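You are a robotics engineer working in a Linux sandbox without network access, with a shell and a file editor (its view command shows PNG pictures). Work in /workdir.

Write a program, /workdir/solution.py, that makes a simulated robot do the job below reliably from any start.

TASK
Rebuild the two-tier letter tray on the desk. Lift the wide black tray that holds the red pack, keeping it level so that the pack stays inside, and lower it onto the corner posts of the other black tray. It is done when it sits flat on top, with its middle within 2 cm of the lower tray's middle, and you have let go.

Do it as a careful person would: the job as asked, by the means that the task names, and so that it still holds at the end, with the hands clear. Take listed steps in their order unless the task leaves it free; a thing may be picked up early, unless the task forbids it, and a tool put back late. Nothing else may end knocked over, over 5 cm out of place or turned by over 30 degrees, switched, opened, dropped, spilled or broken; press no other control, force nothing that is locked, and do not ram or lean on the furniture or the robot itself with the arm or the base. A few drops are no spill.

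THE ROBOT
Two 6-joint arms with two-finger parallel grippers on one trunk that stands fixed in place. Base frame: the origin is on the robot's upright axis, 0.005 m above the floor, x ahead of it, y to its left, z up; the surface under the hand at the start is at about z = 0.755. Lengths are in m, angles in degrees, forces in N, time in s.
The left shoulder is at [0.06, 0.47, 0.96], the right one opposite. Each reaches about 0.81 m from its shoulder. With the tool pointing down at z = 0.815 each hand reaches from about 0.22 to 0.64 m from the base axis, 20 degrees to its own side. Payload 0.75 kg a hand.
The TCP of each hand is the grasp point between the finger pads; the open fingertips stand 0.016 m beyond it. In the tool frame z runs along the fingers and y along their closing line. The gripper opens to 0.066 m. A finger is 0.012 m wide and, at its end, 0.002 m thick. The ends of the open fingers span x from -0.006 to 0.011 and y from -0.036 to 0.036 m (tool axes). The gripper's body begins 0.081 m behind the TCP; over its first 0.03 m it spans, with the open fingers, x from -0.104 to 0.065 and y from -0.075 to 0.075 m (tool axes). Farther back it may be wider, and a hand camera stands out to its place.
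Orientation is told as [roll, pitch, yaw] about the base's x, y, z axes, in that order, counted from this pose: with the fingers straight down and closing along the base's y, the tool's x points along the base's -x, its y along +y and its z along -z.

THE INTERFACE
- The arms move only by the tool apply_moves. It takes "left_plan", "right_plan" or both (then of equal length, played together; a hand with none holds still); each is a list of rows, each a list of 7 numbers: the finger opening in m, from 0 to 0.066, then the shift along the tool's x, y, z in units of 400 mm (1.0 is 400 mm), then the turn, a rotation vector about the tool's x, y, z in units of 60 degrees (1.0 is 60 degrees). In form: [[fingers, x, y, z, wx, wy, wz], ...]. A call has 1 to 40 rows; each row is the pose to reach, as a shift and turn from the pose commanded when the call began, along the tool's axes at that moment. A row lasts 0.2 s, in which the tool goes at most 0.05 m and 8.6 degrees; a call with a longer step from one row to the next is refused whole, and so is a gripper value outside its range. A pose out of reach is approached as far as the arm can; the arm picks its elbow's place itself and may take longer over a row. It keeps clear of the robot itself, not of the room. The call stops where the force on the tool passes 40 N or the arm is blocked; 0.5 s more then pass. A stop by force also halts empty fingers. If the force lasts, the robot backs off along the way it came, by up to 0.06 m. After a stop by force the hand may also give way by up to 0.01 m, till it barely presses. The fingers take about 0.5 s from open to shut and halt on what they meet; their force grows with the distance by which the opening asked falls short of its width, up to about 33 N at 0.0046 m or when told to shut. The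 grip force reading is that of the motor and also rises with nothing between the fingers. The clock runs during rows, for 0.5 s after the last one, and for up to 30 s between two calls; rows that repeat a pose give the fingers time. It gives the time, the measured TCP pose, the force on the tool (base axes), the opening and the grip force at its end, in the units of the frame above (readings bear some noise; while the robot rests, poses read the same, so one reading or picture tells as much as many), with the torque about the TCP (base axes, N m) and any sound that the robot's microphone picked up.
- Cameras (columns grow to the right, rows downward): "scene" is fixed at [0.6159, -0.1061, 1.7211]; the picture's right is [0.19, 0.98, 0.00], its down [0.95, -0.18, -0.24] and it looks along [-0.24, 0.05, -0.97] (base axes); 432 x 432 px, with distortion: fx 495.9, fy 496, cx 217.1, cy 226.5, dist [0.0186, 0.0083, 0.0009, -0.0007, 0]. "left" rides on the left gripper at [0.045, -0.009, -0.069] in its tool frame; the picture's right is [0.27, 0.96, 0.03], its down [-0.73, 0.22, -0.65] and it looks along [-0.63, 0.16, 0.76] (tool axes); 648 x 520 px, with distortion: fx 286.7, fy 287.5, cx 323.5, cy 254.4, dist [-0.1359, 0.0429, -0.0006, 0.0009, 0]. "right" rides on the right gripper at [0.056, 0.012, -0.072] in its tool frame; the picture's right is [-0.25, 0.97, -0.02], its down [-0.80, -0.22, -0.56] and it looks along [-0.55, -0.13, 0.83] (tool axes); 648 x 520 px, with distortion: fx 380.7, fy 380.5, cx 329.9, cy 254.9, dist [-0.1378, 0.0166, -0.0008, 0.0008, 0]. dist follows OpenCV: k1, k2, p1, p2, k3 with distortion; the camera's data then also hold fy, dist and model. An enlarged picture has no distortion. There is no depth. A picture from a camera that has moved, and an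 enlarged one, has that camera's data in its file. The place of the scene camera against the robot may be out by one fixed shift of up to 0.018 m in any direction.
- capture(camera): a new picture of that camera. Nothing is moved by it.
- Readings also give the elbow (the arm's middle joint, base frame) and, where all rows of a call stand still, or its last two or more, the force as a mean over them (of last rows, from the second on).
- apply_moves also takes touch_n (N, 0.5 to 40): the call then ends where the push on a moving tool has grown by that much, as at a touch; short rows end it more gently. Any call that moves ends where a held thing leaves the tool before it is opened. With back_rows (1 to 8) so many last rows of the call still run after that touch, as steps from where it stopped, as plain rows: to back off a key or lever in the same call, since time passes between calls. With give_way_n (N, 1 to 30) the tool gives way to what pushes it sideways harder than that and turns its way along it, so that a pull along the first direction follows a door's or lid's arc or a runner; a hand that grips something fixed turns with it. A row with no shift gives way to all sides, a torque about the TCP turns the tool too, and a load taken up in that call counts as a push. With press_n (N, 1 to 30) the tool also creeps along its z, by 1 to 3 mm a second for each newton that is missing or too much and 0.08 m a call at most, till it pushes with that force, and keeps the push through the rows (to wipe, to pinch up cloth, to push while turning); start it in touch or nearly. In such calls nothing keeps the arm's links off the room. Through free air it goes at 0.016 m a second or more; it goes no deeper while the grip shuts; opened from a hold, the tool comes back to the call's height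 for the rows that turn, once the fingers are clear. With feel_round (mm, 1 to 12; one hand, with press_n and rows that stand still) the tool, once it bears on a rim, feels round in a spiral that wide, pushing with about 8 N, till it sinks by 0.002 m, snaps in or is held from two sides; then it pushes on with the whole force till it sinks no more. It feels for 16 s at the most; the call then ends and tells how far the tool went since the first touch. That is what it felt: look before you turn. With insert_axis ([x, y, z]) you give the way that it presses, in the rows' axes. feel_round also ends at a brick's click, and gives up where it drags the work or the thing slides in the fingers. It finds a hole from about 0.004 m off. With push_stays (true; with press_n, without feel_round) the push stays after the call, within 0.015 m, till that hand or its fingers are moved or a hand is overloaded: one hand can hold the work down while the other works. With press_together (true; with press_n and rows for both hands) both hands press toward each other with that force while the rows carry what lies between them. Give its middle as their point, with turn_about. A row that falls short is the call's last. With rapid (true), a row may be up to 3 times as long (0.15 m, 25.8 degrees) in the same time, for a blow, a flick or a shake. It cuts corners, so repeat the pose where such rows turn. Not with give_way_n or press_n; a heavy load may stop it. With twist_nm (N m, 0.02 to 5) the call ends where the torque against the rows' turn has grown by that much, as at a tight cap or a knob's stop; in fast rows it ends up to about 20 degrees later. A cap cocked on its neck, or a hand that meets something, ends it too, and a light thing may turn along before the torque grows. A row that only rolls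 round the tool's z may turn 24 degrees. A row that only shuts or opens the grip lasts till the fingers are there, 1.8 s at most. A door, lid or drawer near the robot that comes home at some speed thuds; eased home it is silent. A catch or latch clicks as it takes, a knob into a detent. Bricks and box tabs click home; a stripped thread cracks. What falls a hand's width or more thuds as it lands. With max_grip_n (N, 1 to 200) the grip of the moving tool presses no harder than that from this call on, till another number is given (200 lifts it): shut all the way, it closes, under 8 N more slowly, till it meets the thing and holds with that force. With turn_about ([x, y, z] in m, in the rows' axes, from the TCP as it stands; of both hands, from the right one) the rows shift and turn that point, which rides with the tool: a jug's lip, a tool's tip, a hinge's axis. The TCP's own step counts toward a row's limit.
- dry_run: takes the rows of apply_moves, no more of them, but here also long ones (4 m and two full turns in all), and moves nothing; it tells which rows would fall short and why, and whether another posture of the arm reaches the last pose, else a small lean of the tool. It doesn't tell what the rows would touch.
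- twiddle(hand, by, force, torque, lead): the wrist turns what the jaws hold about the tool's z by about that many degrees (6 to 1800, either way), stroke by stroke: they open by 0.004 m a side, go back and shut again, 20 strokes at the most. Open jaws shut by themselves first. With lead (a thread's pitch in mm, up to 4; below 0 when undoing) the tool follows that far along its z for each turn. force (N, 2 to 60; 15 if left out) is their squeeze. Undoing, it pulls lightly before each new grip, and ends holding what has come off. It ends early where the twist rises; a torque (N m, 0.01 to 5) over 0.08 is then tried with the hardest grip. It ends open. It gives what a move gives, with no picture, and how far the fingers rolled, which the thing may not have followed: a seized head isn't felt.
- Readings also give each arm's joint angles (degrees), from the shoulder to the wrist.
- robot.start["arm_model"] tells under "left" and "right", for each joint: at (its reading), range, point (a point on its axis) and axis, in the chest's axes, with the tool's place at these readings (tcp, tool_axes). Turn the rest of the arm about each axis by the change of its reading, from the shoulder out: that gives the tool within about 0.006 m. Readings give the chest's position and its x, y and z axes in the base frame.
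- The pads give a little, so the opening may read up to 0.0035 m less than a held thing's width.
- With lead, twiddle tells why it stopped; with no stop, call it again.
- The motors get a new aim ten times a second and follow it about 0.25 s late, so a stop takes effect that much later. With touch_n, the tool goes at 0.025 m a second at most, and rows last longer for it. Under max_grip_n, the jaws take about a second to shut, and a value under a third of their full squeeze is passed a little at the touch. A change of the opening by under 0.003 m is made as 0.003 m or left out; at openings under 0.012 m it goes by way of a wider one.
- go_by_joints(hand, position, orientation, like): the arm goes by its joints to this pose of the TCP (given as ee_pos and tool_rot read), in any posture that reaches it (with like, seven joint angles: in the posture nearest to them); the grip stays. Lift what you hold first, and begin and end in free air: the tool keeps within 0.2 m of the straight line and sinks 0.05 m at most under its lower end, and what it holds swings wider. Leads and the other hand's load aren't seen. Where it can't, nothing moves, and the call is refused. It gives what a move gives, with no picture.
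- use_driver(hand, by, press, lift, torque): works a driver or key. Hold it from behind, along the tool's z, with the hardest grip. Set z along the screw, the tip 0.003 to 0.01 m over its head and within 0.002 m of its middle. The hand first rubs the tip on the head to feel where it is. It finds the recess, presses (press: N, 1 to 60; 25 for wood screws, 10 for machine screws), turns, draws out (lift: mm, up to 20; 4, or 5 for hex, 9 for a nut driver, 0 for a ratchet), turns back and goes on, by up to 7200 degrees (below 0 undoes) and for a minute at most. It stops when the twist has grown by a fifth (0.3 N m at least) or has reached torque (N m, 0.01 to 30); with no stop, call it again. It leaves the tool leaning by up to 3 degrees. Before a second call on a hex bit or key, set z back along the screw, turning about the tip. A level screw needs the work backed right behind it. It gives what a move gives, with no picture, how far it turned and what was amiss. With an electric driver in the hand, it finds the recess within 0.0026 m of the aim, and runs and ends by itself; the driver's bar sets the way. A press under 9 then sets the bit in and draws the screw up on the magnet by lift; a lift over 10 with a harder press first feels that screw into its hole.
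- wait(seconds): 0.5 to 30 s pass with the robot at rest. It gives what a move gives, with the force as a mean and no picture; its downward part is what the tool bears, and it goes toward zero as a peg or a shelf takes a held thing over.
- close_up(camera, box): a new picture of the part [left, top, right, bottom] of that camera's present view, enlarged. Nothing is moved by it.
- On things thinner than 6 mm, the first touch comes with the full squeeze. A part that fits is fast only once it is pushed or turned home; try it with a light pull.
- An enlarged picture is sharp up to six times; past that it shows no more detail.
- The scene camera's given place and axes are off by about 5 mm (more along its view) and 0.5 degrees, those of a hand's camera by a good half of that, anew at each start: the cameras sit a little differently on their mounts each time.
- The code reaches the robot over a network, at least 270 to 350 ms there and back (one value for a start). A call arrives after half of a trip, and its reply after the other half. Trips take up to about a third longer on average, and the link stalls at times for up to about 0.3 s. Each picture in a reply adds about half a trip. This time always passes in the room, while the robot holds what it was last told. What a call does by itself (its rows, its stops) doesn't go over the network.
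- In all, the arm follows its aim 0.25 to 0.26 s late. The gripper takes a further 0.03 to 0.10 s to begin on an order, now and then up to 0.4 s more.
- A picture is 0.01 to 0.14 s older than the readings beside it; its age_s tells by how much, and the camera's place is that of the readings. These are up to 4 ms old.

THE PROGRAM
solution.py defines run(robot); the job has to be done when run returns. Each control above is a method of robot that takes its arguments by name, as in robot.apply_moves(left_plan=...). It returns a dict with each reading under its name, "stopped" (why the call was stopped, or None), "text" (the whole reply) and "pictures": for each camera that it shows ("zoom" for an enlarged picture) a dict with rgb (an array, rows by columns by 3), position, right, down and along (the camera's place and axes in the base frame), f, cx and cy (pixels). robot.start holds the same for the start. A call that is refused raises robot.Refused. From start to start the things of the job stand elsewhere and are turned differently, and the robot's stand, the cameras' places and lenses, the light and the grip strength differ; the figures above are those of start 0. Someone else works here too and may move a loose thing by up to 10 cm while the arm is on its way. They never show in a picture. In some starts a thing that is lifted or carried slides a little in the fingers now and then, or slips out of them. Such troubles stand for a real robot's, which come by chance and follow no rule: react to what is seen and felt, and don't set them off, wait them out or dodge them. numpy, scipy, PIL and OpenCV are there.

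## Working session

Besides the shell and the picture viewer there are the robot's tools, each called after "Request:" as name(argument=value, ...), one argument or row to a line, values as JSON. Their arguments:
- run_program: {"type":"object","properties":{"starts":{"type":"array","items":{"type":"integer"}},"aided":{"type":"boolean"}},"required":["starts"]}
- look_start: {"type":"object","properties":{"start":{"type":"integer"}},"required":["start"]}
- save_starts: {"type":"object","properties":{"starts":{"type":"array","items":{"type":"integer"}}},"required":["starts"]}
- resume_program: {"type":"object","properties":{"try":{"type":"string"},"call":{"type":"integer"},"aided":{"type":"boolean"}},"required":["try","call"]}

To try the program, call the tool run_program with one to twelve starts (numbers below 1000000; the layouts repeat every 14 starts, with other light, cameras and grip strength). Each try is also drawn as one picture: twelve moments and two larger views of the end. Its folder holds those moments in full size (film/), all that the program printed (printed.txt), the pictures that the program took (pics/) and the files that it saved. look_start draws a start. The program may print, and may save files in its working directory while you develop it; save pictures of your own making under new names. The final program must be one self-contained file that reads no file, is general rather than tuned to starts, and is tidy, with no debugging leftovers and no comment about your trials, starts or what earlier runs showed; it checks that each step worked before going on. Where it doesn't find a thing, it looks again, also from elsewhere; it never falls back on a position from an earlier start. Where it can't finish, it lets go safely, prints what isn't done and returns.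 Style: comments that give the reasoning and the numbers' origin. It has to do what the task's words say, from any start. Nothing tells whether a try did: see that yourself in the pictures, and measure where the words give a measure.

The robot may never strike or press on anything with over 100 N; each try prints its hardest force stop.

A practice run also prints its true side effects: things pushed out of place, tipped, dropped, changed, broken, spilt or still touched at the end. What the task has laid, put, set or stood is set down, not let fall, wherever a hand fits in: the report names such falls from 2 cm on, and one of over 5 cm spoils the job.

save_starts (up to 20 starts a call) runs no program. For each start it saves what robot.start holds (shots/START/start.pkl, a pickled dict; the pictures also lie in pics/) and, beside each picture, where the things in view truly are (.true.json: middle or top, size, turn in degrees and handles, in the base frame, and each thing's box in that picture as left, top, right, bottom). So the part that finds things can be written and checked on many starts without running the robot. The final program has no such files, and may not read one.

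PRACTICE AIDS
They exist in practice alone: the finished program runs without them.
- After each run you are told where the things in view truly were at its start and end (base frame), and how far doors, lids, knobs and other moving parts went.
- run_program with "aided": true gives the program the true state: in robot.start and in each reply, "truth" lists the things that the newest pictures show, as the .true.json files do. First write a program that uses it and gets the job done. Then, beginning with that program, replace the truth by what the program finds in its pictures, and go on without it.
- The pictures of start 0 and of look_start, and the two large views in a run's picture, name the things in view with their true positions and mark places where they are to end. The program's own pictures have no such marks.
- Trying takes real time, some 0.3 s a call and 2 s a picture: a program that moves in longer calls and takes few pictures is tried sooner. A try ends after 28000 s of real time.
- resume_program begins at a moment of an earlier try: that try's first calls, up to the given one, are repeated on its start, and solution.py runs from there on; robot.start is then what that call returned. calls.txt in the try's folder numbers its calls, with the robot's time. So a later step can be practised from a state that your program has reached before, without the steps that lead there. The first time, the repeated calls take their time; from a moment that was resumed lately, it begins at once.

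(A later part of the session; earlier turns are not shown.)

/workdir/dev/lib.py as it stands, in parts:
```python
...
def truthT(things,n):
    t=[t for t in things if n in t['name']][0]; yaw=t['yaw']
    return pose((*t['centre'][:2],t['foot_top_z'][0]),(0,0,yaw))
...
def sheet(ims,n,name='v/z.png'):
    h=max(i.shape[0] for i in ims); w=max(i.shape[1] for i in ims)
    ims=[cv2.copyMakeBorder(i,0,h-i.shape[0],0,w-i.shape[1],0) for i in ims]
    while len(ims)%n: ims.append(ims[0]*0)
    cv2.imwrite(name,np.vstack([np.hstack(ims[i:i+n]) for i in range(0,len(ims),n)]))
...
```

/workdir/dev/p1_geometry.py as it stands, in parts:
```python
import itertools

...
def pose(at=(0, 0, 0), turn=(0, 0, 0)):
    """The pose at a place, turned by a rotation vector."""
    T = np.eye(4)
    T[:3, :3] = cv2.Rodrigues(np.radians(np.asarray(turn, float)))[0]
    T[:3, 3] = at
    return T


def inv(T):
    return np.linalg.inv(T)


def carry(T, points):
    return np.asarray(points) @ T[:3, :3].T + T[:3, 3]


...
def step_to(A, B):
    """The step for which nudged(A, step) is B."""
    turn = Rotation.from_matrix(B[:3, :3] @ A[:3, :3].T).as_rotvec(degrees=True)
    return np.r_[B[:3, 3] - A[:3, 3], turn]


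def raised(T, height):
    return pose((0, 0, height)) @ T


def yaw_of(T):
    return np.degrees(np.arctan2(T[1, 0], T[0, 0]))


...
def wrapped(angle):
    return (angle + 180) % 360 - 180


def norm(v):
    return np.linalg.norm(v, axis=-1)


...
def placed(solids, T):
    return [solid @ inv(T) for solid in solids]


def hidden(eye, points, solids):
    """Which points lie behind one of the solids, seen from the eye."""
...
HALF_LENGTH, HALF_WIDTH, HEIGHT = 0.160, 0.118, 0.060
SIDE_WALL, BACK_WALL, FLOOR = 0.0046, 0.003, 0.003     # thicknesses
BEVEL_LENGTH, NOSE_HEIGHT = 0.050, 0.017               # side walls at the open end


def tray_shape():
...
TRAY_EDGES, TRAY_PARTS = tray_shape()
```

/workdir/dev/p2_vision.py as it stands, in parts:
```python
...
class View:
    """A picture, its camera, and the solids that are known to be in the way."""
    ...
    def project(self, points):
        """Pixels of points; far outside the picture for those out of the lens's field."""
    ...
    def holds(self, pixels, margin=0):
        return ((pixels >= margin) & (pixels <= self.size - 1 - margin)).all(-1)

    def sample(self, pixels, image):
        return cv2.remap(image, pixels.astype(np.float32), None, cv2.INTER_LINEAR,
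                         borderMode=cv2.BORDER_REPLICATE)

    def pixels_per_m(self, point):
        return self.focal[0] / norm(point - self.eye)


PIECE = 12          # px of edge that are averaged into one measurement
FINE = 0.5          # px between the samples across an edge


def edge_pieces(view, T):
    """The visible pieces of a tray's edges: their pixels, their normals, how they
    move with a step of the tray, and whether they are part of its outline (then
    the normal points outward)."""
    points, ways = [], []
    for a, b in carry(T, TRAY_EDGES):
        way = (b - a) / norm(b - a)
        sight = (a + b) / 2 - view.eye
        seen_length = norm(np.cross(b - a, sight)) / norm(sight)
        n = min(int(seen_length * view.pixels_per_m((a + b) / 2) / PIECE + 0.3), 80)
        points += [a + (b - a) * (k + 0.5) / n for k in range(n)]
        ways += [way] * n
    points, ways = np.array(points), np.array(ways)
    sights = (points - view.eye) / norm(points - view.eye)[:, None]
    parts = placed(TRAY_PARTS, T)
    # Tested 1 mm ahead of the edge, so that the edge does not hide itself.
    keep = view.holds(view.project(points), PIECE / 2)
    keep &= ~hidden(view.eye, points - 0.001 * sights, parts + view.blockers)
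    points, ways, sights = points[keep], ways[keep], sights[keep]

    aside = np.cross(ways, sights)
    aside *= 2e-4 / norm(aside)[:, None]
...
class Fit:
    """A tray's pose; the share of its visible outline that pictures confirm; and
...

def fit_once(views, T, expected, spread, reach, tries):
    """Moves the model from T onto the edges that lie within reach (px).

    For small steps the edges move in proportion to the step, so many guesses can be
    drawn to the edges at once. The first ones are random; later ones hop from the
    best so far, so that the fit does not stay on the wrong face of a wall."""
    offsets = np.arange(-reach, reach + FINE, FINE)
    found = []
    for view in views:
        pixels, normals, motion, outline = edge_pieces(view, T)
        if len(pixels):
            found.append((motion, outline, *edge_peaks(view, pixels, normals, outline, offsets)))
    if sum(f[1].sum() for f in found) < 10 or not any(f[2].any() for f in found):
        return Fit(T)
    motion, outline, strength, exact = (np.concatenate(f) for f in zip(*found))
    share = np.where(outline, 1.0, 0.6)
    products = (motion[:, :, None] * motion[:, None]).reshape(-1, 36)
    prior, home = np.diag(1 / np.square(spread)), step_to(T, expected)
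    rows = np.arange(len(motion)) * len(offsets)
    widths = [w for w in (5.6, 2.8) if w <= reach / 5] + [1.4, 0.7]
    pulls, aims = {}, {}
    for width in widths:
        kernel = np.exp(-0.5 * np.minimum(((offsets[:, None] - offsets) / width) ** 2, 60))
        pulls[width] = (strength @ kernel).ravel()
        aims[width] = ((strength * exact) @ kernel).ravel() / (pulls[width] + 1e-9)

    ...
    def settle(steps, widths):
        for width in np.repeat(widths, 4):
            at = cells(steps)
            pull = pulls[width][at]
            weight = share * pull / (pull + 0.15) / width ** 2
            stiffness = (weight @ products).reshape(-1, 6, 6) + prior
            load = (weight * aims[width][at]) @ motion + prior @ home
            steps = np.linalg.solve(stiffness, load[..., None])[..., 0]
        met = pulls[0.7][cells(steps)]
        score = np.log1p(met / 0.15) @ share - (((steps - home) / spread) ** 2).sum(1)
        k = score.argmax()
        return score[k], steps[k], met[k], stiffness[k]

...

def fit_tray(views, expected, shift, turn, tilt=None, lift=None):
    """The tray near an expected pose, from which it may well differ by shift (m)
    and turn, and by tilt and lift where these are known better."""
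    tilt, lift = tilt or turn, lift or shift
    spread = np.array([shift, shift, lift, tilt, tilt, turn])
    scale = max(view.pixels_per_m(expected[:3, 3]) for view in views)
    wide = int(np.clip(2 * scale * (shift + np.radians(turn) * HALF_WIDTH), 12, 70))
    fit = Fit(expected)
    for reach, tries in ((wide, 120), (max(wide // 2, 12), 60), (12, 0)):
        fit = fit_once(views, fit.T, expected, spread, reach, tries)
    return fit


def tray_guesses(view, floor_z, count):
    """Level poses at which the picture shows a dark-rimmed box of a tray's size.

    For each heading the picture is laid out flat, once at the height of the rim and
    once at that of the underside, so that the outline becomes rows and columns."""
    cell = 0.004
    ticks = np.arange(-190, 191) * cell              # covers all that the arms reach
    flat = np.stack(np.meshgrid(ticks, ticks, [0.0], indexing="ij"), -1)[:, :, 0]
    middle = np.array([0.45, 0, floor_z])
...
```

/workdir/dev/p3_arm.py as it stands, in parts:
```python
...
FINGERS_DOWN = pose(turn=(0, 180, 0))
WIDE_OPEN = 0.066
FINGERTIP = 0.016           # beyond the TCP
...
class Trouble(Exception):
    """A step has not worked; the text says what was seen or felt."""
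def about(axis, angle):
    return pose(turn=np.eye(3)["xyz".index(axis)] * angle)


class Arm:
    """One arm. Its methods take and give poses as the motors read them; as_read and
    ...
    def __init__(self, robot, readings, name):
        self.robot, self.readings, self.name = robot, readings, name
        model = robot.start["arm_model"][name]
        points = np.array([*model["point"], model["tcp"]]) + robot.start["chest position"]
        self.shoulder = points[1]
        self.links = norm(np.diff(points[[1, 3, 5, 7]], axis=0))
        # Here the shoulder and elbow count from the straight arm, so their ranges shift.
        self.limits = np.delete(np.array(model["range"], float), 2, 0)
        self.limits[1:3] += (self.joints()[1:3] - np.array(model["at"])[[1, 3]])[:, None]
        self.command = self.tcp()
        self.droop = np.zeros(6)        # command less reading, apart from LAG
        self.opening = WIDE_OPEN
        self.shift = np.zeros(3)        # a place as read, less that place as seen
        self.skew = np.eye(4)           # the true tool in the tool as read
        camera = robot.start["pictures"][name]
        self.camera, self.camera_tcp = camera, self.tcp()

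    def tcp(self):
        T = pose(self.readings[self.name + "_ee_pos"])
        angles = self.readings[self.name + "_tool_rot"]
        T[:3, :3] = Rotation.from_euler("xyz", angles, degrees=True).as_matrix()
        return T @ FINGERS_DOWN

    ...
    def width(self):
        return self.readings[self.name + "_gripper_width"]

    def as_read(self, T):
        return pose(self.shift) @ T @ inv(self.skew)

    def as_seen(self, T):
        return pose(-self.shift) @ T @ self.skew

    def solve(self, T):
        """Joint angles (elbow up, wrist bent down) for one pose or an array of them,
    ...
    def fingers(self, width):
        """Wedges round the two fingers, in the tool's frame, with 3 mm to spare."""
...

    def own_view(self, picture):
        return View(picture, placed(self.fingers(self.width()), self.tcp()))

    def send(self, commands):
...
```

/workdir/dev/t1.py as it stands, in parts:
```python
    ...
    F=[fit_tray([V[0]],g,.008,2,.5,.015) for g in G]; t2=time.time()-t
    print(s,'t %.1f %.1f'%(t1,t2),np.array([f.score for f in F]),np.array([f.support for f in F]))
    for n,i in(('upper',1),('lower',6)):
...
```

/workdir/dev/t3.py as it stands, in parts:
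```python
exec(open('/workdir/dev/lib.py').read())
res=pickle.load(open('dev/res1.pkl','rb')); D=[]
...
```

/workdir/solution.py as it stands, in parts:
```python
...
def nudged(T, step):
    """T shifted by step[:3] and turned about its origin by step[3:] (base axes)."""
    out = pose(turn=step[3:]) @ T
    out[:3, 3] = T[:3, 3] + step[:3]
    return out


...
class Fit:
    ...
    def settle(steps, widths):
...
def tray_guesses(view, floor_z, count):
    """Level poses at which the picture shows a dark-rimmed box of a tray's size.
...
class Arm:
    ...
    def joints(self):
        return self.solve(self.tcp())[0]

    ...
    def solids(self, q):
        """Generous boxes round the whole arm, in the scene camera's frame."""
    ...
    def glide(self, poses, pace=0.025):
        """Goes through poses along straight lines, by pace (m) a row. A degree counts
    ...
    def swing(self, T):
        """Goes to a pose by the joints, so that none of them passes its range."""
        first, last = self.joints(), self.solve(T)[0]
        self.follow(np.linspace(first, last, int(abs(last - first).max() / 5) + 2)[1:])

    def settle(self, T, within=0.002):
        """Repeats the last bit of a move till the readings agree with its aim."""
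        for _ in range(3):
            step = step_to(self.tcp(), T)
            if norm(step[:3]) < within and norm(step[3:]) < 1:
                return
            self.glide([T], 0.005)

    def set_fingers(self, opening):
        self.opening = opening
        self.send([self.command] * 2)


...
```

View /workdir/v/z.png

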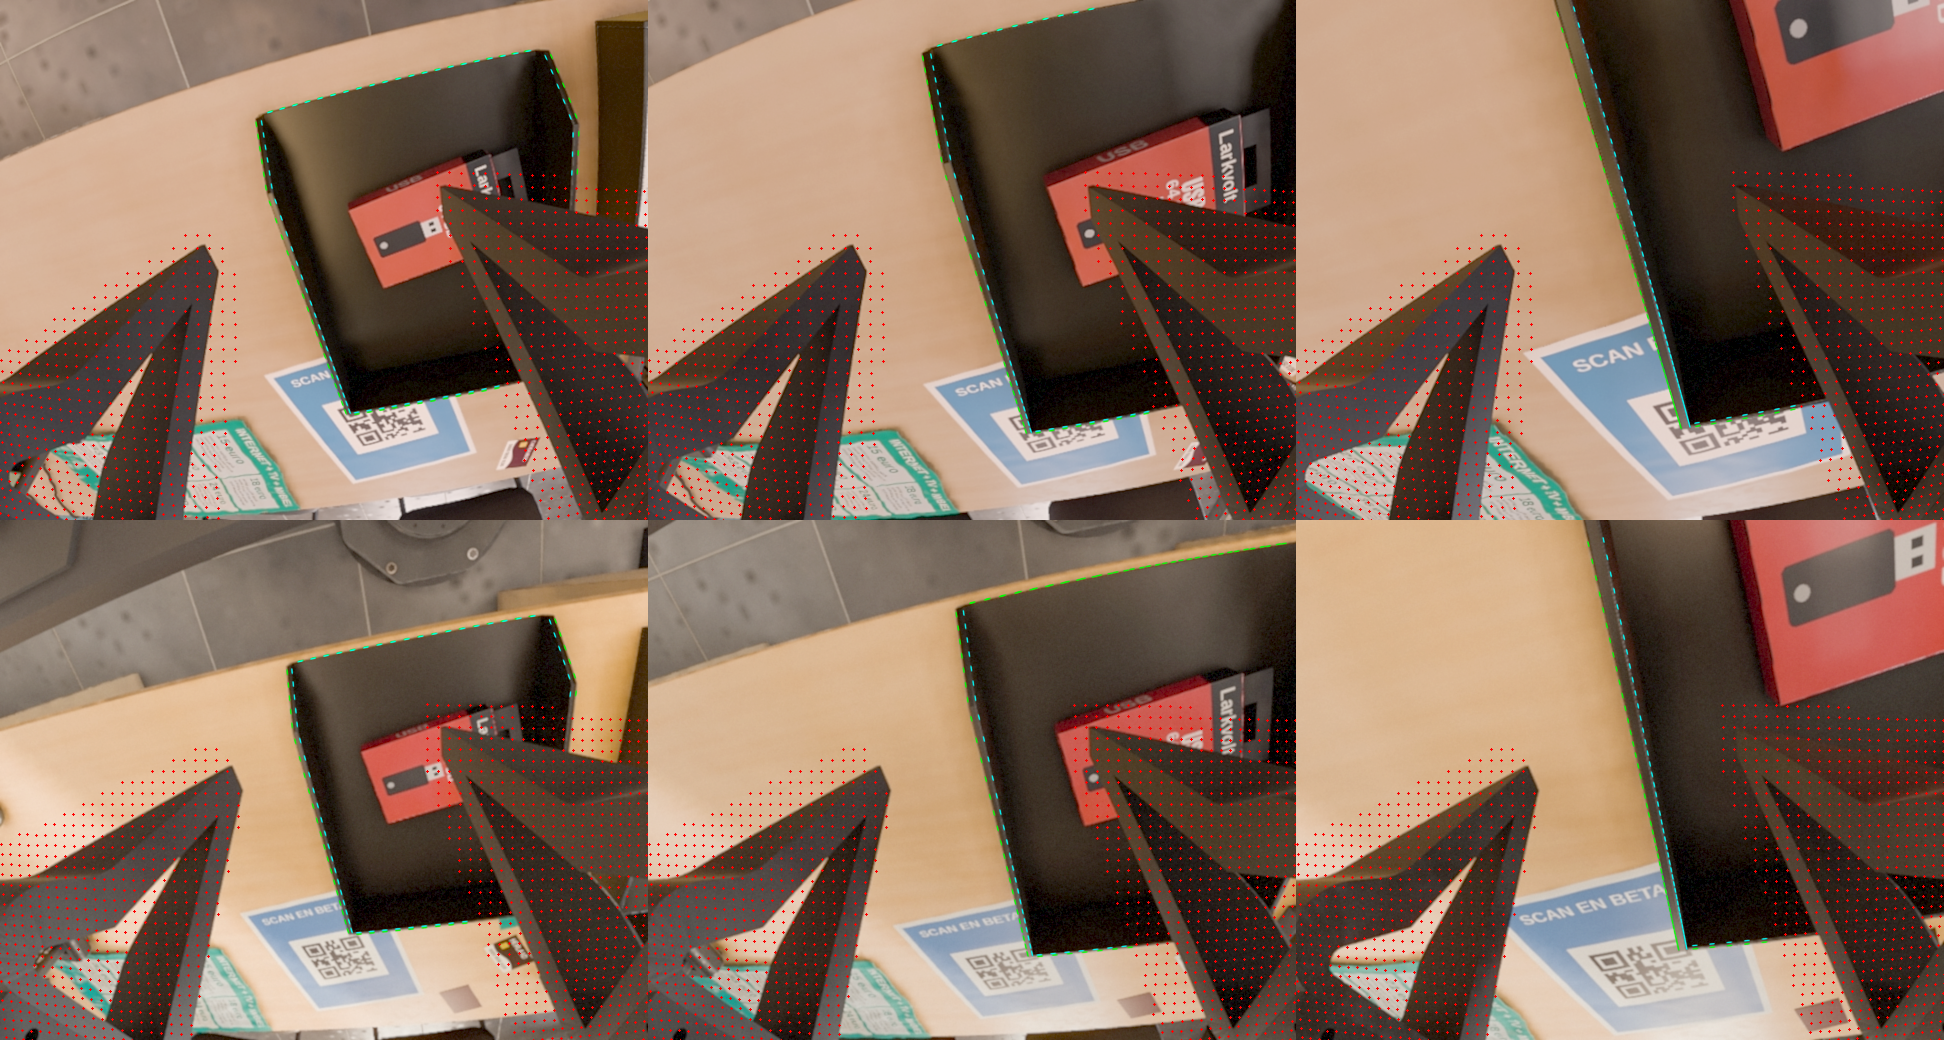

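```bash
cd /workdir && python3 - <<'E'
s=open('dev/p2_vision.py').read()
s=s.replace('''    def pixels_per_m(self, point):
        return self.focal[0] / norm(point - self.eye)
''','''    def pixels_per_m(self, point):
        return self.focal[0] / norm(point - self.eye)

    def shrunk(self, times):
        small = copy.copy(self)
        small.rgb = cv2.resize(self.rgb, None, fx=1 / times, fy=1 / times,
                               interpolation=cv2.INTER_AREA)
        small.focal, small.centre = self.focal / times, (self.centre + 0.5) / times - 0.5
        small.size = np.array(small.rgb.shape[1::-1])
        return small

    def behind(self, tray):
        """The same view with one more tray in the way."""
        view = copy.copy(self)
        if tray is not None:
            view.blockers = self.blockers + placed(TRAY_PARTS, tray)
        return view
''')
s=s.replace("def fit_once(views, T, expected, spread, reach, tries):","def fit_once(views, T, expected, spread, reach, tries):")
s=s.replace("prior, home = np.diag(1 / np.square(spread)), step_to(T, expected)","prior, home = inv(spread), step_to(T, expected)")
s=s.replace("- (((steps - home) / spread) ** 2).sum(1)","- ((steps - home) @ prior * (steps - home)).sum(1)")
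s=s.replace("    points, ways = np.array(points), np.array(ways)\n","    points, ways = np.reshape(points, (-1, 3)), np.reshape(ways, (-1, 3))\n")
a=s.index('def fit_tray'); b=s.index('def tray_guesses')
s=s[:a]+'''def spread_of(shift, turn, tilt=None, lift=None, pivot=(0, 0, 0)):
    """The covariance of a step that may well come to shift (m) and turn, or to tilt
    and lift where these differ; it turns about pivot (from the tray's origin)."""
    tilt, lift = tilt or turn, lift or shift
    lever = np.eye(6)
    lever[:3, 3:] = np.radians(np.cross(pivot, np.eye(3))).T
    return lever @ np.diag(np.square([shift, shift, lift, tilt, tilt, turn])) @ lever.T


def fit_tray(views, expected, spread, first=None):
    """The tray near an expected pose; the search begins there or at first."""
    variance = np.diag(spread)
    likely = np.sqrt(variance[:2].max()) + np.radians(np.sqrt(variance[5])) * HALF_WIDTH
    scale = max(view.pixels_per_m(expected[:3, 3]) for view in views)
    wide = int(np.clip(2 * scale * likely, 12, 60))
    fit = Fit(expected if first is None else first)
    for reach, tries in ((wide, 120), (max(wide // 2, 12), 60), (12, 0)):
        fit = fit_once(views, fit.T, expected, spread, reach, tries)
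    return fit


def best_of(fits):
    return max(fits, key=lambda fit: fit.score)


def red_spots(view, T):
    """Where the pack's red shows in a tray (tray frame), and on what share of its floor."""
    spots = np.array(list(itertools.product(np.linspace(-0.145, 0.145, 40),
                                            np.linspace(-0.10, 0.10, 28), [PACK_TOP])))
    points = carry(T, spots)
    pixels = view.project(points)
    seen = view.holds(pixels) & ~hidden(view.eye, points, view.behind(T).blockers)
    if seen.sum() < 50:
        return spots[:0], 0.0
    red, green, _ = view.sample(pixels[None, seen], view.rgb)[0].T
    # Glare may bleach the red to pink, so it is judged against the rest of the floor.
    redness = (red - green) / (red + green + 20)
    is_red = (redness > max(np.median(redness), 0) + 0.09) & (red > 70)
    return spots[seen][is_red], is_red.mean()


'''+s[b:]
open('dev/p2_vision.py','w').write(s)
s=open('dev/p1_geometry.py').read()
s=s.replace("import itertools","import copy\nimport itertools").replace("# side walls at the open end\n","# side walls at the open end\nPACK_TOP = 0.022                                       # the pack is 19 mm thick\n")
open('dev/p1_geometry.py','w').write(s)
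s=open('dev/p3_arm.py').read()
s=s.replace('''        camera = robot.start["pictures"][name]
        self.camera, self.camera_tcp = camera, self.tcp()
''','''        # The hand's camera, with the fingers in its view, in the tool's frame.
        self.camera = View(robot.start["pictures"][name], self.fingers(WIDE_OPEN))
        self.camera.eye = carry(inv(self.tcp()), self.camera.eye)
        self.camera.axes = self.camera.axes @ self.tcp()[:3, :3]
''').replace('''    def own_view(self, picture):
        return View(picture, placed(self.fingers(self.width()), self.tcp()))
''','''    def look(self):
        """A picture from the hand's camera, placed as the hand is read."""
        picture = self.robot.capture(camera=self.name)["pictures"][self.name]
        return View(picture, placed(self.fingers(self.width()), self.tcp()))
''')
open('dev/p3_arm.py','w').write(s)
E
cat > dev/p4_plan.py <<'E'


# ---------------------------------------------------------------------------
# Planning: which hand takes which wall, and which way the tray travels
# ---------------------------------------------------------------------------

BALANCE_X = 0.010       # centre of mass: the back wall draws it back, the pack forward
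GRIP_DEPTH = 0.024      # TCP under the rim; the fingertips stay 17 mm over the floor
ASTRIDE = 0.028         # opening for passing over a wall: 12 mm of play a side
SAG = 3.5               # the pads let a tray that hangs by one wall dip by so much
CLEARANCE = 0.028       # of the carried tray over the other one's rim
STAND_FRONT = 0.20      # the robot's own stand ends at x = 0.17


class Grip:
    """A hand on the middle of a side wall (side: 1 left, -1 right). It may lean
    along the wall, which brings its wrist nearer to its shoulder."""

    def __init__(self, arm, side, facing, lean, along=BALANCE_X):
        self.arm, self.side, self.facing, self.lean = arm, side, facing, lean
        spot = pose((along, side * (HALF_WIDTH - SIDE_WALL / 2), HEIGHT - GRIP_DEPTH))
        tool = about("z", facing) @ about("y", -lean) @ FINGERS_DOWN
        # The true TCP in the tray's frame, while the tray stands and while it hangs.
        self.standing = spot @ tool
        self.hanging = spot @ about("x", -side * SAG) @ tool
        self.cost = 0.3 * (lean / 25) ** 2 + ((along - BALANCE_X) / 0.02) ** 2

    def tcp_for(self, tray):
        return self.arm.as_read(tray @ self.hanging)

    def tray(self):
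        return self.arm.as_seen(self.arm.tcp()) @ inv(self.hanging)


def all_grips(arms):
    """Past these leans the gripper's body or its camera would come down on the rim."""
    return [Grip(*choice) for choice in
            itertools.product(arms, (1, -1), (0, 180), (-18, -9, 0, 9, 18, 25))]


def strain(arm, tcps):
    """How awkward poses are: 0 where the arm is at ease, about 1 where it is nearly
    stretched or its wrist nearly straight, and infinite where it is no use trying."""
    q, span = arm.solve(tcps)
    slack = arm.links[:2].sum() - span
    room = np.minimum(q - arm.limits[:, 0], arm.limits[:, 1] - q).min(-1)
    cost = (np.maximum(0.065 - slack, 0) / 0.045) ** 2
    cost += (np.maximum(50 - q[..., 4], 0) / 25) ** 2 + (np.maximum(25 - room, 0) / 15) ** 2
    return np.where((slack > 0.008) & (q[..., 4] > 15) & (room > 5), cost, np.inf)


def crowding(grip, upper, lower, pack):
    """A cost for bringing the fingers down next to the other tray or the pack."""
    # The fingers' backs: 2 mm thick at the tip and about 0.5 mm more per mm upward.
    backs = [(x, side * (ASTRIDE / 2 + 0.002 + 0.5 * up), FINGERTIP - up)
             for x in (-0.01, 0.015) for side in (1, -1) for up in np.arange(0, 0.051, 0.005)]
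    backs = carry(grip.standing, backs)
    points = carry(inv(lower) @ upper, backs)
    gap = min((points @ part[:, :3].T + part[:, 3]).max(1).min() for part in TRAY_PARTS)
    cost = 10 * max(1 - gap / 0.008, 0)
    if len(pack):
        cost += 10 * max(1 - norm(backs[:, None] - pack).min() / 0.008, 0)
    return cost


RIM_POINTS = np.array([(x * HALF_LENGTH, y * HALF_WIDTH, 0, 1)
                       for x, y in itertools.product(np.linspace(-1, 1, 5), repeat=2)
                       if max(abs(x), abs(y)) == 1])


class FreeRoom:
    """The part of the desk that the tray may sweep: where the two trays stand, between
    them, and from there to the robot. Beyond it, tall things may stand."""

    CELL, CORNER = 0.005, np.array([0.0, -1.2])

    def __init__(self, *trays):
        rims = [(RIM_POINTS @ T.T)[:, :2] for T in trays]
        between = np.concatenate(rims)
        between[:, 0] = np.minimum(between[:, 0], min(rim[:, 0].max() for rim in rims) - 0.03)
        taken = np.ones((240, 480), np.uint8)
        for points in rims + [between]:
            points = np.r_[points, points * (0, 1)]
            cells = np.rint((points - self.CORNER) / self.CELL).astype(np.int32)
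            cv2.fillConvexPoly(taken, cv2.convexHull(cells[:, ::-1].copy()), 0)
        self.depth = self.CELL * (ndimage.distance_transform_edt(taken)
                                  - ndimage.distance_transform_edt(1 - taken))

    def beyond(self, points):
        """How far points lie outside the free room (below 0 inside it)."""
        cells = np.rint((points[..., :2] - self.CORNER) / self.CELL).astype(int)
        cells = np.clip(cells, 0, np.array(self.depth.shape) - 1)
        return self.depth[cells[..., 0], cells[..., 1]]


def tray_routes(upper, lower):
    """Level routes from over the upper tray's place to over the lower tray, as arrays
    of poses, with their costs. Each has two straight legs and turns on them or between."""
    start, end = upper[:2, 3], lower[:2, 3]
    vias = [(start + end) / 2]
    vias += [(x, start[1] + part * (end[1] - start[1]))
             for x in np.arange(0.37, 0.54, 0.02) for part in (0, 0.25, 0.5, 0.75, 1)]
    short = wrapped(yaw_of(lower) - yaw_of(upper))
    # Both open ends should face one way; back to front is the last resort.
    turns = [(short, 0), (wrapped(short + 180), 12)]
    if abs(short) > 120:
        turns.append((short - 360 * np.sign(short), 0))
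    timings = [(0, 1), (0.5, 0.5), (1, 1), (0, 0), (0.25, 0.75), (0.5, 1), (0, 0.5)]
    tracks, costs = [], []
    for via, (turn, cost), timing in itertools.product(vias, turns, timings):
        corners = np.c_[[start, via, via, end], yaw_of(upper) + turn * np.array([0, *timing, 1])]
        gone = np.r_[0, np.cumsum(norm(np.diff(corners, axis=0) * (1, 1, 0.003)) + 1e-6)]
        tracks.append([np.interp(np.linspace(0, gone[-1], 25), gone, c) for c in corners.T])
        costs.append(cost + gone[-1])
    x, y, yaw = np.transpose(tracks, (1, 0, 2))
    routes = np.tile(pose((0, 0, lower[2, 3] + HEIGHT + CLEARANCE)), (*x.shape, 1, 1))
    routes[..., 0, 3], routes[..., 1, 3] = x, y
    routes[..., 0, 0] = routes[..., 1, 1] = np.cos(np.radians(yaw))
    routes[..., 1, 0] = np.sin(np.radians(yaw))
    routes[..., 0, 1] = -routes[..., 1, 0]

    rims = RIM_POINTS @ routes.swapaxes(-1, -2)
    beyond = FreeRoom(upper, lower).beyond(rims).max(2)
    costs = np.array(costs) + (np.maximum(beyond.max(1), 0) / 0.015) ** 2
    costs += np.maximum(beyond + 0.02, 0).mean(1) / 0.02         # rather keep 2 cm inside it
    nearest = min(STAND_FRONT, rims[:, [0, -1], :, 0].min() - 0.001)
    costs[rims[..., 0].min((1, 2)) < nearest] = np.inf
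    keep = costs < costs.min() + 25
    return routes[keep], costs[keep]


def plan_carry(arms, upper, lower, pack=(), held=None):
    """The cheapest way to bring the tray over the lower one, as one or two legs of
    (grip, poses). With two, the other hand takes the opposite wall on the way."""
    routes, costs = tray_routes(upper, lower)
    so_far, from_here = {}, {}
    for grip in all_grips(arms) + ([held] if held else []):
        along = strain(grip.arm, grip.tcp_for(routes))
        landing = strain(grip.arm, grip.tcp_for(raised(routes[:, -1:], -CLEARANCE)))
        rest = np.maximum(np.maximum.accumulate(along[:, ::-1], 1)[:, ::-1], landing)
        if np.isfinite(rest).any():
            from_here[grip] = rest
        if grip is held:
            so_far[grip] = np.maximum.accumulate(along, 1)
            so_far[grip][:, 0] = 0          # it may hand over where it is
        elif held is None:
            taking = max(strain(grip.arm, grip.arm.as_read(raised(upper, z) @ grip.standing))
                         for z in (0, 0.06))
            if np.isfinite(taking):
                so_far[grip] = (np.maximum(np.maximum.accumulate(along, 1), taking)
                                + grip.cost + crowding(grip, upper, lower, pack))

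    best, legs = np.inf, None
    for first, before in so_far.items():
        if first in from_here:
            total = costs + before[:, -1] + from_here[first][:, -1]
            r = total.argmin()
            if total[r] < best:
                best, legs = total[r], [(first, routes[r])]
        for second, after in from_here.items():
            if second.arm is first.arm or second.side == first.side:
                continue
            # Each hand has to be on its own side, or the arms would cross.
            left = first if first.arm.name == "left" else second
            own_side = left.side * routes[..., 1, 1]
            total = costs[:, None] + before + after + second.cost + HANDOVER_COST + 1 - own_side
            total += after[:, -1:] + np.where(own_side > 0.75, 0, np.inf)
            r, k = np.unravel_index(total.argmin(), total.shape)
            if total[r, k] < best:
                best, legs = total[r, k], [(first, routes[r, :k + 1]), (second, routes[r, k:])]
    if legs is None:
        raise Trouble("no hand reaches from the one tray to the other")
    return legs


HANDOVER_COST = 3


def viewpoints(grip, tray, room):
    """TCP poses from which the hand's camera sees most of a tray, the best first."""
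    arm, rated = grip.arm, []
    level = pose(tray[:3, 3], (0, 0, yaw_of(tray)))
    for back, aside, up, lean in itertools.product((0.05, 0.10, 0.15, 0.20), (0, 0.06, 0.12),
                                                   (0.19, 0.25), (-20, -5, 10)):
        T = (level @ pose((0, grip.side * aside, up), (0, 0, grip.facing))
             @ pose((-back, 0, 0), (0, -lean, 0)) @ FINGERS_DOWN)
        cost = strain(arm, arm.as_read(T)) + abs(lean - grip.lean) / 40
        # The hand stands out 0.13 m ahead of its fingers and 0.08 m to the other sides.
        hand = carry(T, [(-0.13, 0, -0.12), (0.08, 0, -0.12), (0, 0.08, -0.1), (0, -0.08, -0.1)])
        cost += (max(room.beyond(hand).max(), 0) / 0.015) ** 2
        if np.isfinite(cost):
            _, _, motion, outline = edge_pieces(arm.camera, inv(T) @ tray)
            known = motion[outline].T @ motion[outline] + inv(spread_of(0.02, 5))
            variance = np.diag(inv(known))
            doubt = np.sqrt(variance[:3].sum() + variance[3:].sum() * np.radians(HALF_LENGTH) ** 2)
            rated.append((cost + doubt / 0.002, T))
    return [T for _, T in sorted(rated, key=lambda pair: pair[0])]
E
cat > dev/t4.py <<'E'
exec(open('/workdir/dev/lib.py').read())
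class FR: pass
ims=[]
for s in range(14):
    r=FR(); r.start=pickle.load(open(f'shots/{s}/start.pkl','rb')); tr=json.load(open(f'shots/{s}/pics/000_scene.true.json'))['things']+json.load(open(f'shots/{s}/pics/000_left.true.json'))['things']
    arms=[Arm(r,dict(r.start),n) for n in('left','right')]
    U,L=truthT(tr,'upper'),truthT(tr,'lower')
    t=time.time(); legs=plan_carry(arms,U,L); t1=time.time()-t
    t=time.time(); vp=viewpoints(legs[0][0],U,FreeRoom(U,L)); t2=time.time()-t
    print(s,'%.1f %.1f'%(t1,t2),[(g.arm.name,g.side,g.facing,g.lean,len(p),round(float(strain(g.arm,g.tcp_for(p)).max()),2)) for g,p in legs],round(wrapped(yaw_of(legs[-1][1][-1])-yaw_of(L))),(inv(U)@vp[0])[:3,3])
    im=np.full((260,360,3),255,np.uint8); px=lambda P:np.c_[(P[:,1]+.6)*330,(P[:,0]-.05)*330].astype(np.int32)
    C=np.array([[-.16,-.118,0],[.16,-.118,0],[.16,.118,0],[-.16,.118,0]])
    for g,p in legs:
        for T in p[::2]:
            cv2.polylines(im,[px(carry(T,C))],False,(170,170,170)); cv2.circle(im,px((T@g.hanging)[None,:3,3])[0].tolist(),2,(0,0,255) if g.arm.name=='right' else (0,160,0),-1)
    for T,c in((U,(0,0,255)),(L,(255,0,0))): cv2.polylines(im,[px(carry(T,C))],False,c,2)
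    for t in tr:
        if 'HDMI' in t['name']: cv2.polylines(im,[px(carry(pose(t['centre'],(0,0,t['yaw'])),C/[.32,.236,1]*[.18,.07,1]))],True,(0,0,0),2)
    cv2.putText(im,str(s),(5,22),0,.7,(0,0,0),2); ims.append(im)
sheet(ims,5)
E
python3 dev/t4.py
```

```text
0 0.5 0.3 [('right', -1, 0, -9, 25, 0.18)] 0 [-0.10  0.00  0.19]
1 1.3 0.3 [('right', 1, 0, 9, 25, 0.37)] 0 [-0.15  0.06  0.19]
2 0.5 0.3 [('right', -1, 0, -9, 25, 0.14)] 0 [-0.10  0.00  0.19]
3 1.0 0.3 [('right', -1, 0, 0, 5, 0.0), ('left', 1, 0, 0, 21, 0.0)] 0 [-0.10  0.00  0.19]
4 0.7 0.4 [('right', -1, 0, -9, 25, 0.0)] 0 [-0.10  0.00  0.19]
5 1.1 0.3 [('right', 1, 0, -9, 25, 1.4)] 0 [-0.10  0.06  0.19]
6 0.8 0.3 [('right', 1, 0, 25, 25, 0.27)] 0 [-0.15  0.06  0.19]
7 1.0 0.3 [('right', -1, 0, 0, 13, 0.0), ('left', 1, 0, 0, 13, 0.0)] 0 [-0.10  0.00  0.19]
8 0.5 0.3 [('right', -1, 0, -18, 25, 0.16)] 0 [-0.05  0.00  0.19]
9 0.6 0.3 [('right', 1, 0, 18, 25, 0.27)] 0 [-0.15  0.00  0.19]
10 0.9 0.3 [('right', -1, 0, 25, 25, 0.55)] 0 [-0.15 -0.00  0.19]
11 1.1 0.2 [('left', 1, 0, 18, 25, 0.49)] 0 [-0.20  0.06  0.19]
12 0.9 0.3 [('right', -1, 0, 0, 12, 0.0), ('left', 1, 0, 0, 14, 0.0)] 0 [-0.10  0.00  0.19]
13 0.5 0.2 [('right', -1, 0, 0, 25, 0.07)] 0 [-0.05  0.00  0.19]
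```

View /workdir/v/z.png

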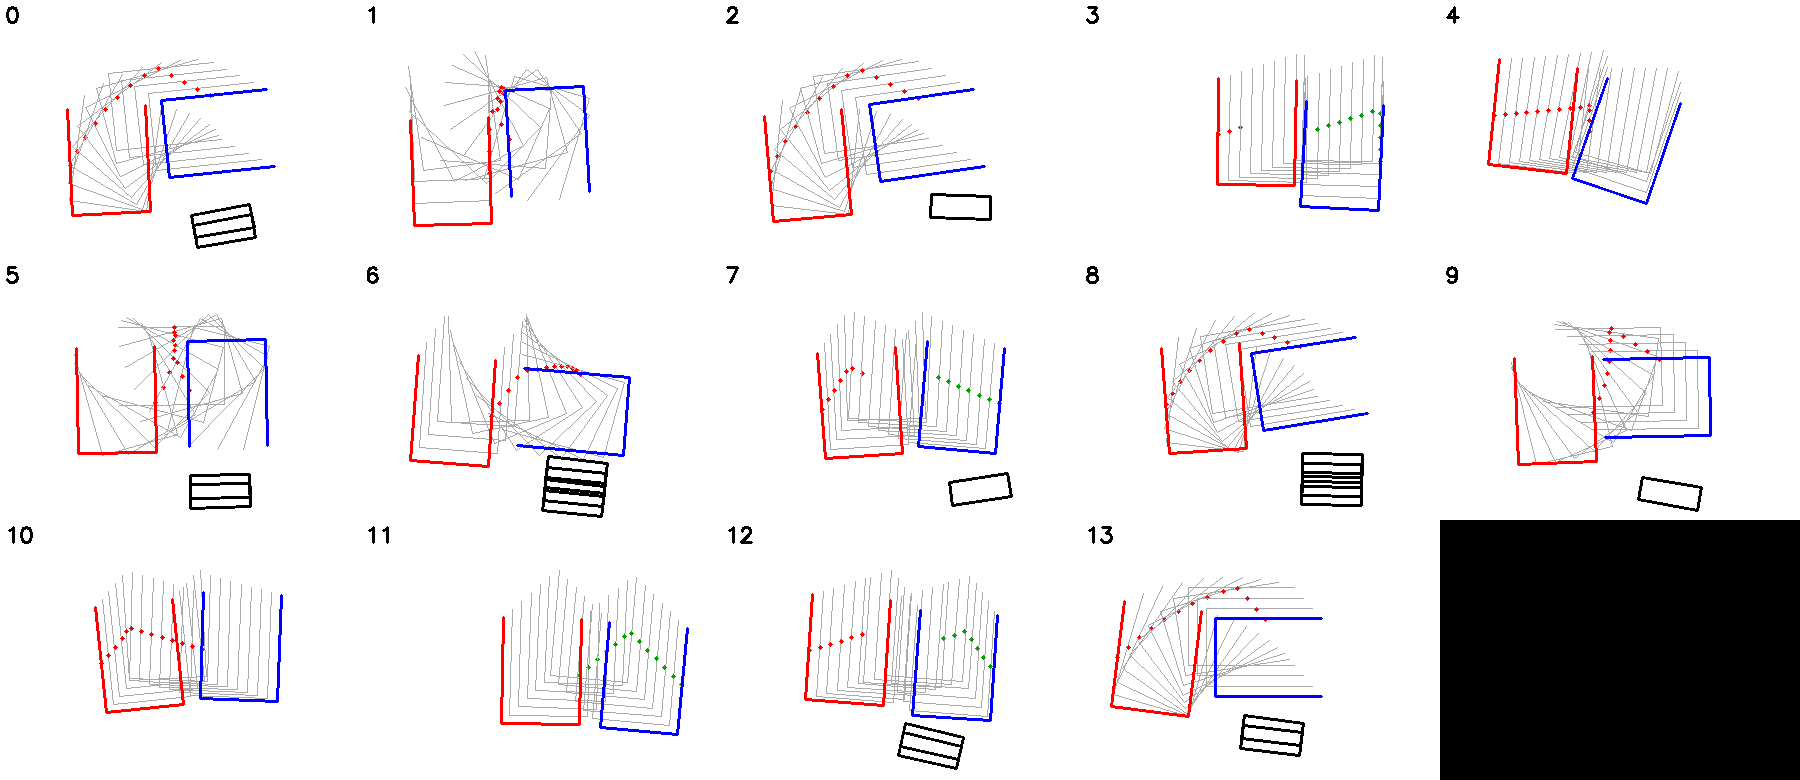

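```bash
cd /workdir && cat > dev/p5_job.py <<'E'


# ---------------------------------------------------------------------------
# The job
# ---------------------------------------------------------------------------

DESK_Z = 0.755          # roughly; the fits find the true height
CORNERS = np.array([(x * HALF_LENGTH, y * HALF_WIDTH, 0) for x in (1, -1) for y in (1, -1)])


def seat_on(lower, upper):
    """The upper tray's place on the lower one, the way round that is nearer to it."""
    turned = abs(wrapped(yaw_of(upper) - yaw_of(lower))) > 90
    return lower @ pose((0, 0, HEIGHT), (0, 0, 180 * turned))


def misfit(lower, upper):
    """How far each corner of the upper tray is from its seat: along, across, above."""
    return carry(inv(seat_on(lower, upper)) @ upper, CORNERS) - CORNERS


def levelled(T):
    return pose(T[:3, 3], (0, 0, yaw_of(T)))


class Job:
    def __init__(self, robot):
        self.robot = robot
        readings = dict(robot.start)
        self.arms = [Arm(robot, readings, name) for name in ("left", "right")]
        self.camera = View(robot.start["pictures"]["scene"])
        self.upper = self.lower = None      # the trays, as last seen
        self.pack = ()                      # red spots, in the upper tray's frame
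        self.grip = None                    # what holds the upper tray now

    # -- looking ------------------------------------------------------------

    def arm_solids(self):
        return [solid for arm in self.arms for solid in arm.solids(arm.joints())]

    def overview(self):
        return View(self.robot.capture(camera="scene")["pictures"]["scene"], self.arm_solids())

    def close_up(self, point, radius):
        last = self.camera.size - 1
        half = min(radius * self.camera.pixels_per_m(point), last.min() / 2)
        middle = np.clip(self.camera.project(point), half, last - half)
        reply = self.robot.close_up(camera="scene",
                                    box=np.r_[middle - half, middle + half].tolist())
        return View(reply["pictures"]["zoom"], self.arm_solids())

    def whole_view(self, T):
        return self.close_up(carry(T, (0, 0, HEIGHT / 2)), 0.23)

    def corner_views(self, T):
        """About five times enlarged: a wall's rim is then over 10 px wide."""
        return [self.close_up(point, 0.08)
                for point in carry(T, 0.74 * CORNERS + (0, 0, HEIGHT / 2))]

    def measure_standing(self, guess, other):
        """A level tray's exact pose, whichever way round it stands, and its picture."""
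        view = self.whole_view(guess).behind(other)
        rough = [fit_tray([view], levelled(guess) @ about("z", turn),
                          spread_of(0.008, 2, 0.5, 0.012)) for turn in (0, 180)]
        views = [v.behind(other) for v in self.corner_views(best_of(rough).T)]
        fine = [fit_tray(views, levelled(fit.T), spread_of(0.005, 1, 0.5, 0.012)) for fit in rough]
        dbg("standing", np.array([f.score for f in rough + fine]) * 100, best_of(fine))  # DBG
        return best_of(fine), view

    def candidates(self, view):
        desk = DESK_Z if self.lower is None else self.lower[2, 3]
        fits = [fit_tray([view], guess, spread_of(0.008, 2, 0.5, 0.015))
                for guess in tray_guesses(view, desk, 10)]
        return sorted(fits, key=lambda fit: -fit.score)

    def survey(self):
        """Finds both trays, with the hands out of the way."""
        view = self.overview()
        fits = self.candidates(view)
        self.upper = lower = None
        for fit in [f for f in fits if red_spots(view, f.T)[1] > 0.03][:3]:
            exact, near = self.measure_standing(fit.T, None)
            if exact.support > 0.7:
                self.upper, self.pack = exact.T, red_spots(near, exact.T)[0]
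                break
        if self.upper is None:
            raise Trouble("the tray with the red pack is not to be seen")
        for fit in [f for f in fits if norm(f.T[:2, 3] - self.upper[:2, 3]) > 0.2][:3]:
            exact, _ = self.measure_standing(fit.T, self.upper)
            if exact.support > 0.7:
                lower = exact.T
                break
        if lower is None:
            raise Trouble("the lower tray is not to be seen")
        self.lower = lower

    def track(self, shift, turn, exact=True):
        """Measures the held tray, and from it how it sits in the hand."""
        grip = self.grip
        self.check_hold()
        expected, tcp = grip.tray(), grip.arm.as_seen(grip.arm.tcp())
        spread = spread_of(shift, turn, pivot=tcp[:3, 3] - expected[:3, 3])
        fit = fit_tray([self.whole_view(expected)], expected, spread)
        dbg("track", step_to(expected, fit.T) * MM, fit)  # DBG
        if exact:
            fit = fit_tray(self.corner_views(fit.T), expected, spread, fit.T)
            dbg("     ", step_to(expected, fit.T) * MM, fit)  # DBG
        if fit.support < 0.6:
            raise Trouble("the held tray is not seen where the hand is")
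        self.upper, grip.hanging = fit.T, inv(fit.T) @ tcp

    # -- moving -------------------------------------------------------------

    def park(self, arm):
        """Draws a hand back to 0.2 m from its shoulder, where it hides least of the desk."""
        desk = np.array(list(itertools.product(np.arange(0.25, 0.75, 0.03),
                                               np.arange(-0.55, 0.5, 0.03), [DESK_Z])))
        outward = np.sign(arm.shoulder[1])
        places = [pose(arm.shoulder, (0, 0, outward * angle)) @ pose((0.2, 0, 0.1)) @ FINGERS_DOWN
                  for angle in (0, 25, 50)]
        arm.swing(min(places, key=lambda T: hidden(self.camera.eye, desk,
                                                   arm.solids(arm.solve(T)[0])).sum()))

    def sight(self, grip):
        """Ties a hand to the scene camera's frame by looking at the upper tray with it.
        The two may disagree by 25 mm, and the hand may point 9 degrees off its reading."""
        arm = grip.arm
        arm.opening = WIDE_OPEN
        for T in viewpoints(grip, self.upper, FreeRoom(self.upper, self.lower))[:6:2]:
            arm.swing(arm.as_read(T))
            view, tcp = arm.look(), arm.tcp()
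            expected = tcp @ inv(arm.as_seen(tcp)) @ self.upper
            spread = spread_of(0.015, 4, pivot=tcp[:3, 3] - expected[:3, 3])
            steps = np.random.default_rng(0).multivariate_normal(np.zeros(6), spread, 6)
            small = view.shrunk(3)
            rough = best_of(fit_tray([small], expected, spread, nudged(expected, step))
                            for step in [np.zeros(6), *steps])
            fit = fit_tray([view], expected, spread, rough.T)
            true = self.upper @ inv(fit.T) @ tcp
            shift = tcp[:3, 3] - true[:3, 3]
            dbg("sight", arm.name, step_to(true, tcp) * MM, fit)  # DBG
            if fit.support > 0.75 and fit.doubt < 0.005 and norm(shift) < 0.045:
                arm.shift, arm.skew = shift, inv(tcp) @ pose(shift) @ true
                return
        raise Trouble(f"the {arm.name} hand's camera does not show the tray where it was")

    def take(self, grip):
        """Brings the fingers down astride the wall and shuts them."""
        arm = grip.arm
        over, at = (arm.as_read(self.upper @ raised(grip.standing, z)) for z in (0.06, 0))
        arm.opening = ASTRIDE
        arm.glide([raised(over, 0.02), over])
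        arm.settle(over)
        fit = fit_tray([self.whole_view(self.upper)], self.upper, spread_of(0.004, 1.5))
        moved = norm(carry(fit.T, CORNERS) - carry(self.upper, CORNERS)).max()
        dbg("still there", moved * 1000, fit)  # DBG
        if fit.support < 0.6 or moved > 0.012:
            raise Trouble("the upper tray is no longer where it was")
        arm.glide([at], 0.01)
        arm.settle(at)
        dbg("at wall", step_to(at, arm.tcp()) * MM)  # DBG
        if norm(arm.tcp()[:3, 3] - at[:3, 3]) > 0.008:
            raise Trouble("the fingers did not get down beside the wall")
        arm.set_fingers(0)
        self.check_hold(arm)

    def check_hold(self, arm=None):
        arm = arm or self.grip.arm
        if not 0.0015 < arm.width() < 0.01:
            raise Trouble(f"the {arm.name} fingers are {arm.width() * 1000:.1f} mm apart, "
                          "which is not the wall's thickness")

    def let_go(self, arm):
        """Opens, and leaves straight up along the wall."""
        arm.set_fingers(ASTRIDE)
        tcp = arm.tcp()
        arm.glide([pose(0.06 * self.upper[:3, 2]) @ tcp], 0.01)
        arm.glide([raised(arm.tcp(), 0.04)])
        self.park(arm)

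    def move_tray(self, poses, pace):
        self.grip.arm.glide([self.grip.tcp_for(T) for T in poses], pace)
        self.check_hold()

    def lift(self):
        """Lifts the tray clear of the desk, levels it, and takes it to carrying height."""
        place = levelled(self.upper)
        self.move_tray([raised(place, 0.004), raised(place, 0.018)], 0.004)
        self.track(0.004, 3, exact=False)
        place[2, 3] = self.lower[2, 3] + HEIGHT + CLEARANCE
        self.move_tray([place], 0.01)
        self.track(0.004, 2)

    def carry_over(self):
        legs = plan_carry(self.arms, self.upper, self.lower, held=self.grip)
        dbg("legs", [(g.arm.name, g.side, g.facing, g.lean, len(p)) for g, p in legs])  # DBG
        for grip, poses in legs:
            if grip is not self.grip:
                self.track(0.005, 2)
                self.sight(grip)
                self.take(grip)
                giver, self.grip = self.grip.arm, grip
                self.move_tray([self.upper], 0.005)
                self.let_go(giver)
                self.track(0.005, 3)
            self.move_tray(poses, 0.02)

    def lower_onto(self):
        """Lowers the tray in steps, lining it up anew after each, till it rests."""
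        self.track(0.006, 2)
        height = 0.015
        for _ in range(14):
            seat = seat_on(self.lower, self.upper)
            self.move_tray([seat @ pose((0, 0, height))], 0.003)
            self.track(0.003, 1.5)
            off = misfit(self.lower, self.upper)
            along, across = abs(off[:, :2]).max(0)
            dbg("height", height * 1000, "along", off[:2, 0] * 1000, "across", off[::2, 1] * 1000, "above", off[:, 2] * 1000)  # DBG
            if height > 0.01:
                height = 0.006
            elif height > 0:
                if across < 0.0018 and along < 0.004:
                    height = -0.002
            elif across > 0.003 or along > 0.006:
                height = 0.006
            elif off[:, 2].max() > 0.003:
                height -= 0.001
            else:
                return
        raise Trouble("the tray could not be lined up with the lower one")

    def do(self):
        for arm in self.arms:
            self.park(arm)
        self.survey()
        grip = plan_carry(self.arms, self.upper, self.lower, self.pack)[0][0]
        self.sight(grip)
        self.take(grip)
        self.grip = grip
        self.lift()
        self.carry_over()
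        self.lower_onto()
        self.let_go(self.grip.arm)
        fit, _ = self.measure_standing(self.upper, None)
        off = misfit(self.lower, fit.T)
        dbg("FINAL along", off[:2, 0] * 1000, "across", off[::2, 1] * 1000, "above", off[:, 2] * 1000)  # DBG


def run(robot):
    try:
        Job(robot).do()
    except Trouble as trouble:
        print(trouble)
E
cat > dev/devtail.py <<'E'


import pickle as _pickle, traceback as _tb
class _Rec:
    def __init__(s, robot):
        s._r = robot; s.start = robot.start; s.Refused = robot.Refused; s.log = [("start", {}, robot.start)]; s.t=0; s.tr={}; s.shown={}
    def __getattr__(s, n):
        def f(**kw):
            o = getattr(s._r, n)(**kw); s.t=o.get('time_s',s.t)
            for t in o.get('truth',[]):
                if 'tray' in t['name']: s.tr[t['name'][0]]=(*[round(c*1000) for c in t['centre']],round(t['yaw']),t['tilt'])
            k=dict(o); k['pictures']={c:{**p,'rgb':None} for c,p in o['pictures'].items()}
            s.log.append((n, kw, k)); return o
        return f
np.set_printoptions(precision=1,suppress=True,linewidth=200,floatmode='fixed',sign=' ')
MM=np.array([1000,1000,1000,1,1,1])
Fit.__repr__=lambda f:'<s%.2f d%.1f q%.2f>'%(f.support,f.doubt*1e3,f.score)
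_lines=[]; _fits=[]
def dbg(*a):
    ch={k:v for k,v in _R.tr.items() if _R.shown.get(k)!=v}; _R.shown.update(ch)
    _lines.append('%d %.0fs '%(len(_R.log)-1,_R.t)+' '.join('%.1f'%x if isinstance(x,float) else str(x) for x in a)+(' | %s'%ch if ch else ''))
_ft=fit_tray
def fit_tray(views,*a,**k):
    f=_ft(views,*a,**k)
    _fits.append((len(_R.log)-1,[(v.idx,v.size[0],v.blockers) for v in views],a,k,f.T,f.support,f.score)); return f
_vi=View.__init__
def _vinit(s,*a):
    _vi(s,*a); s.idx=len(_R.log)-1
View.__init__=_vinit
_run=run
def run(robot):
    global _R
    _R=_Rec(robot)
    try: _run(_R)
    except Exception: dbg(_tb.format_exc()); raise
    finally:
        dbg('END')
        open('dbg.txt','w').write('\n'.join(_lines)+'\n'); _pickle.dump((_R.log,_fits),open('log.pkl','wb'))
E
cat > build.sh <<'E'
#!/bin/bash
cd /workdir
if [ "$1" = final ]; then cat dev/p[0-9]_*.py | grep -v '# DBG$' > solution.py; else cat dev/p[0-9]_*.py dev/devtail.py > solution.py; fi
python3 -m py_compile solution.py && wc -l solution.py
E
chmod +x build.sh; ./build.sh; df -h /workdir | tail -1
```

```text
1056 solution.py
/dev/vda        252G  1.7G   80G   3% /
```

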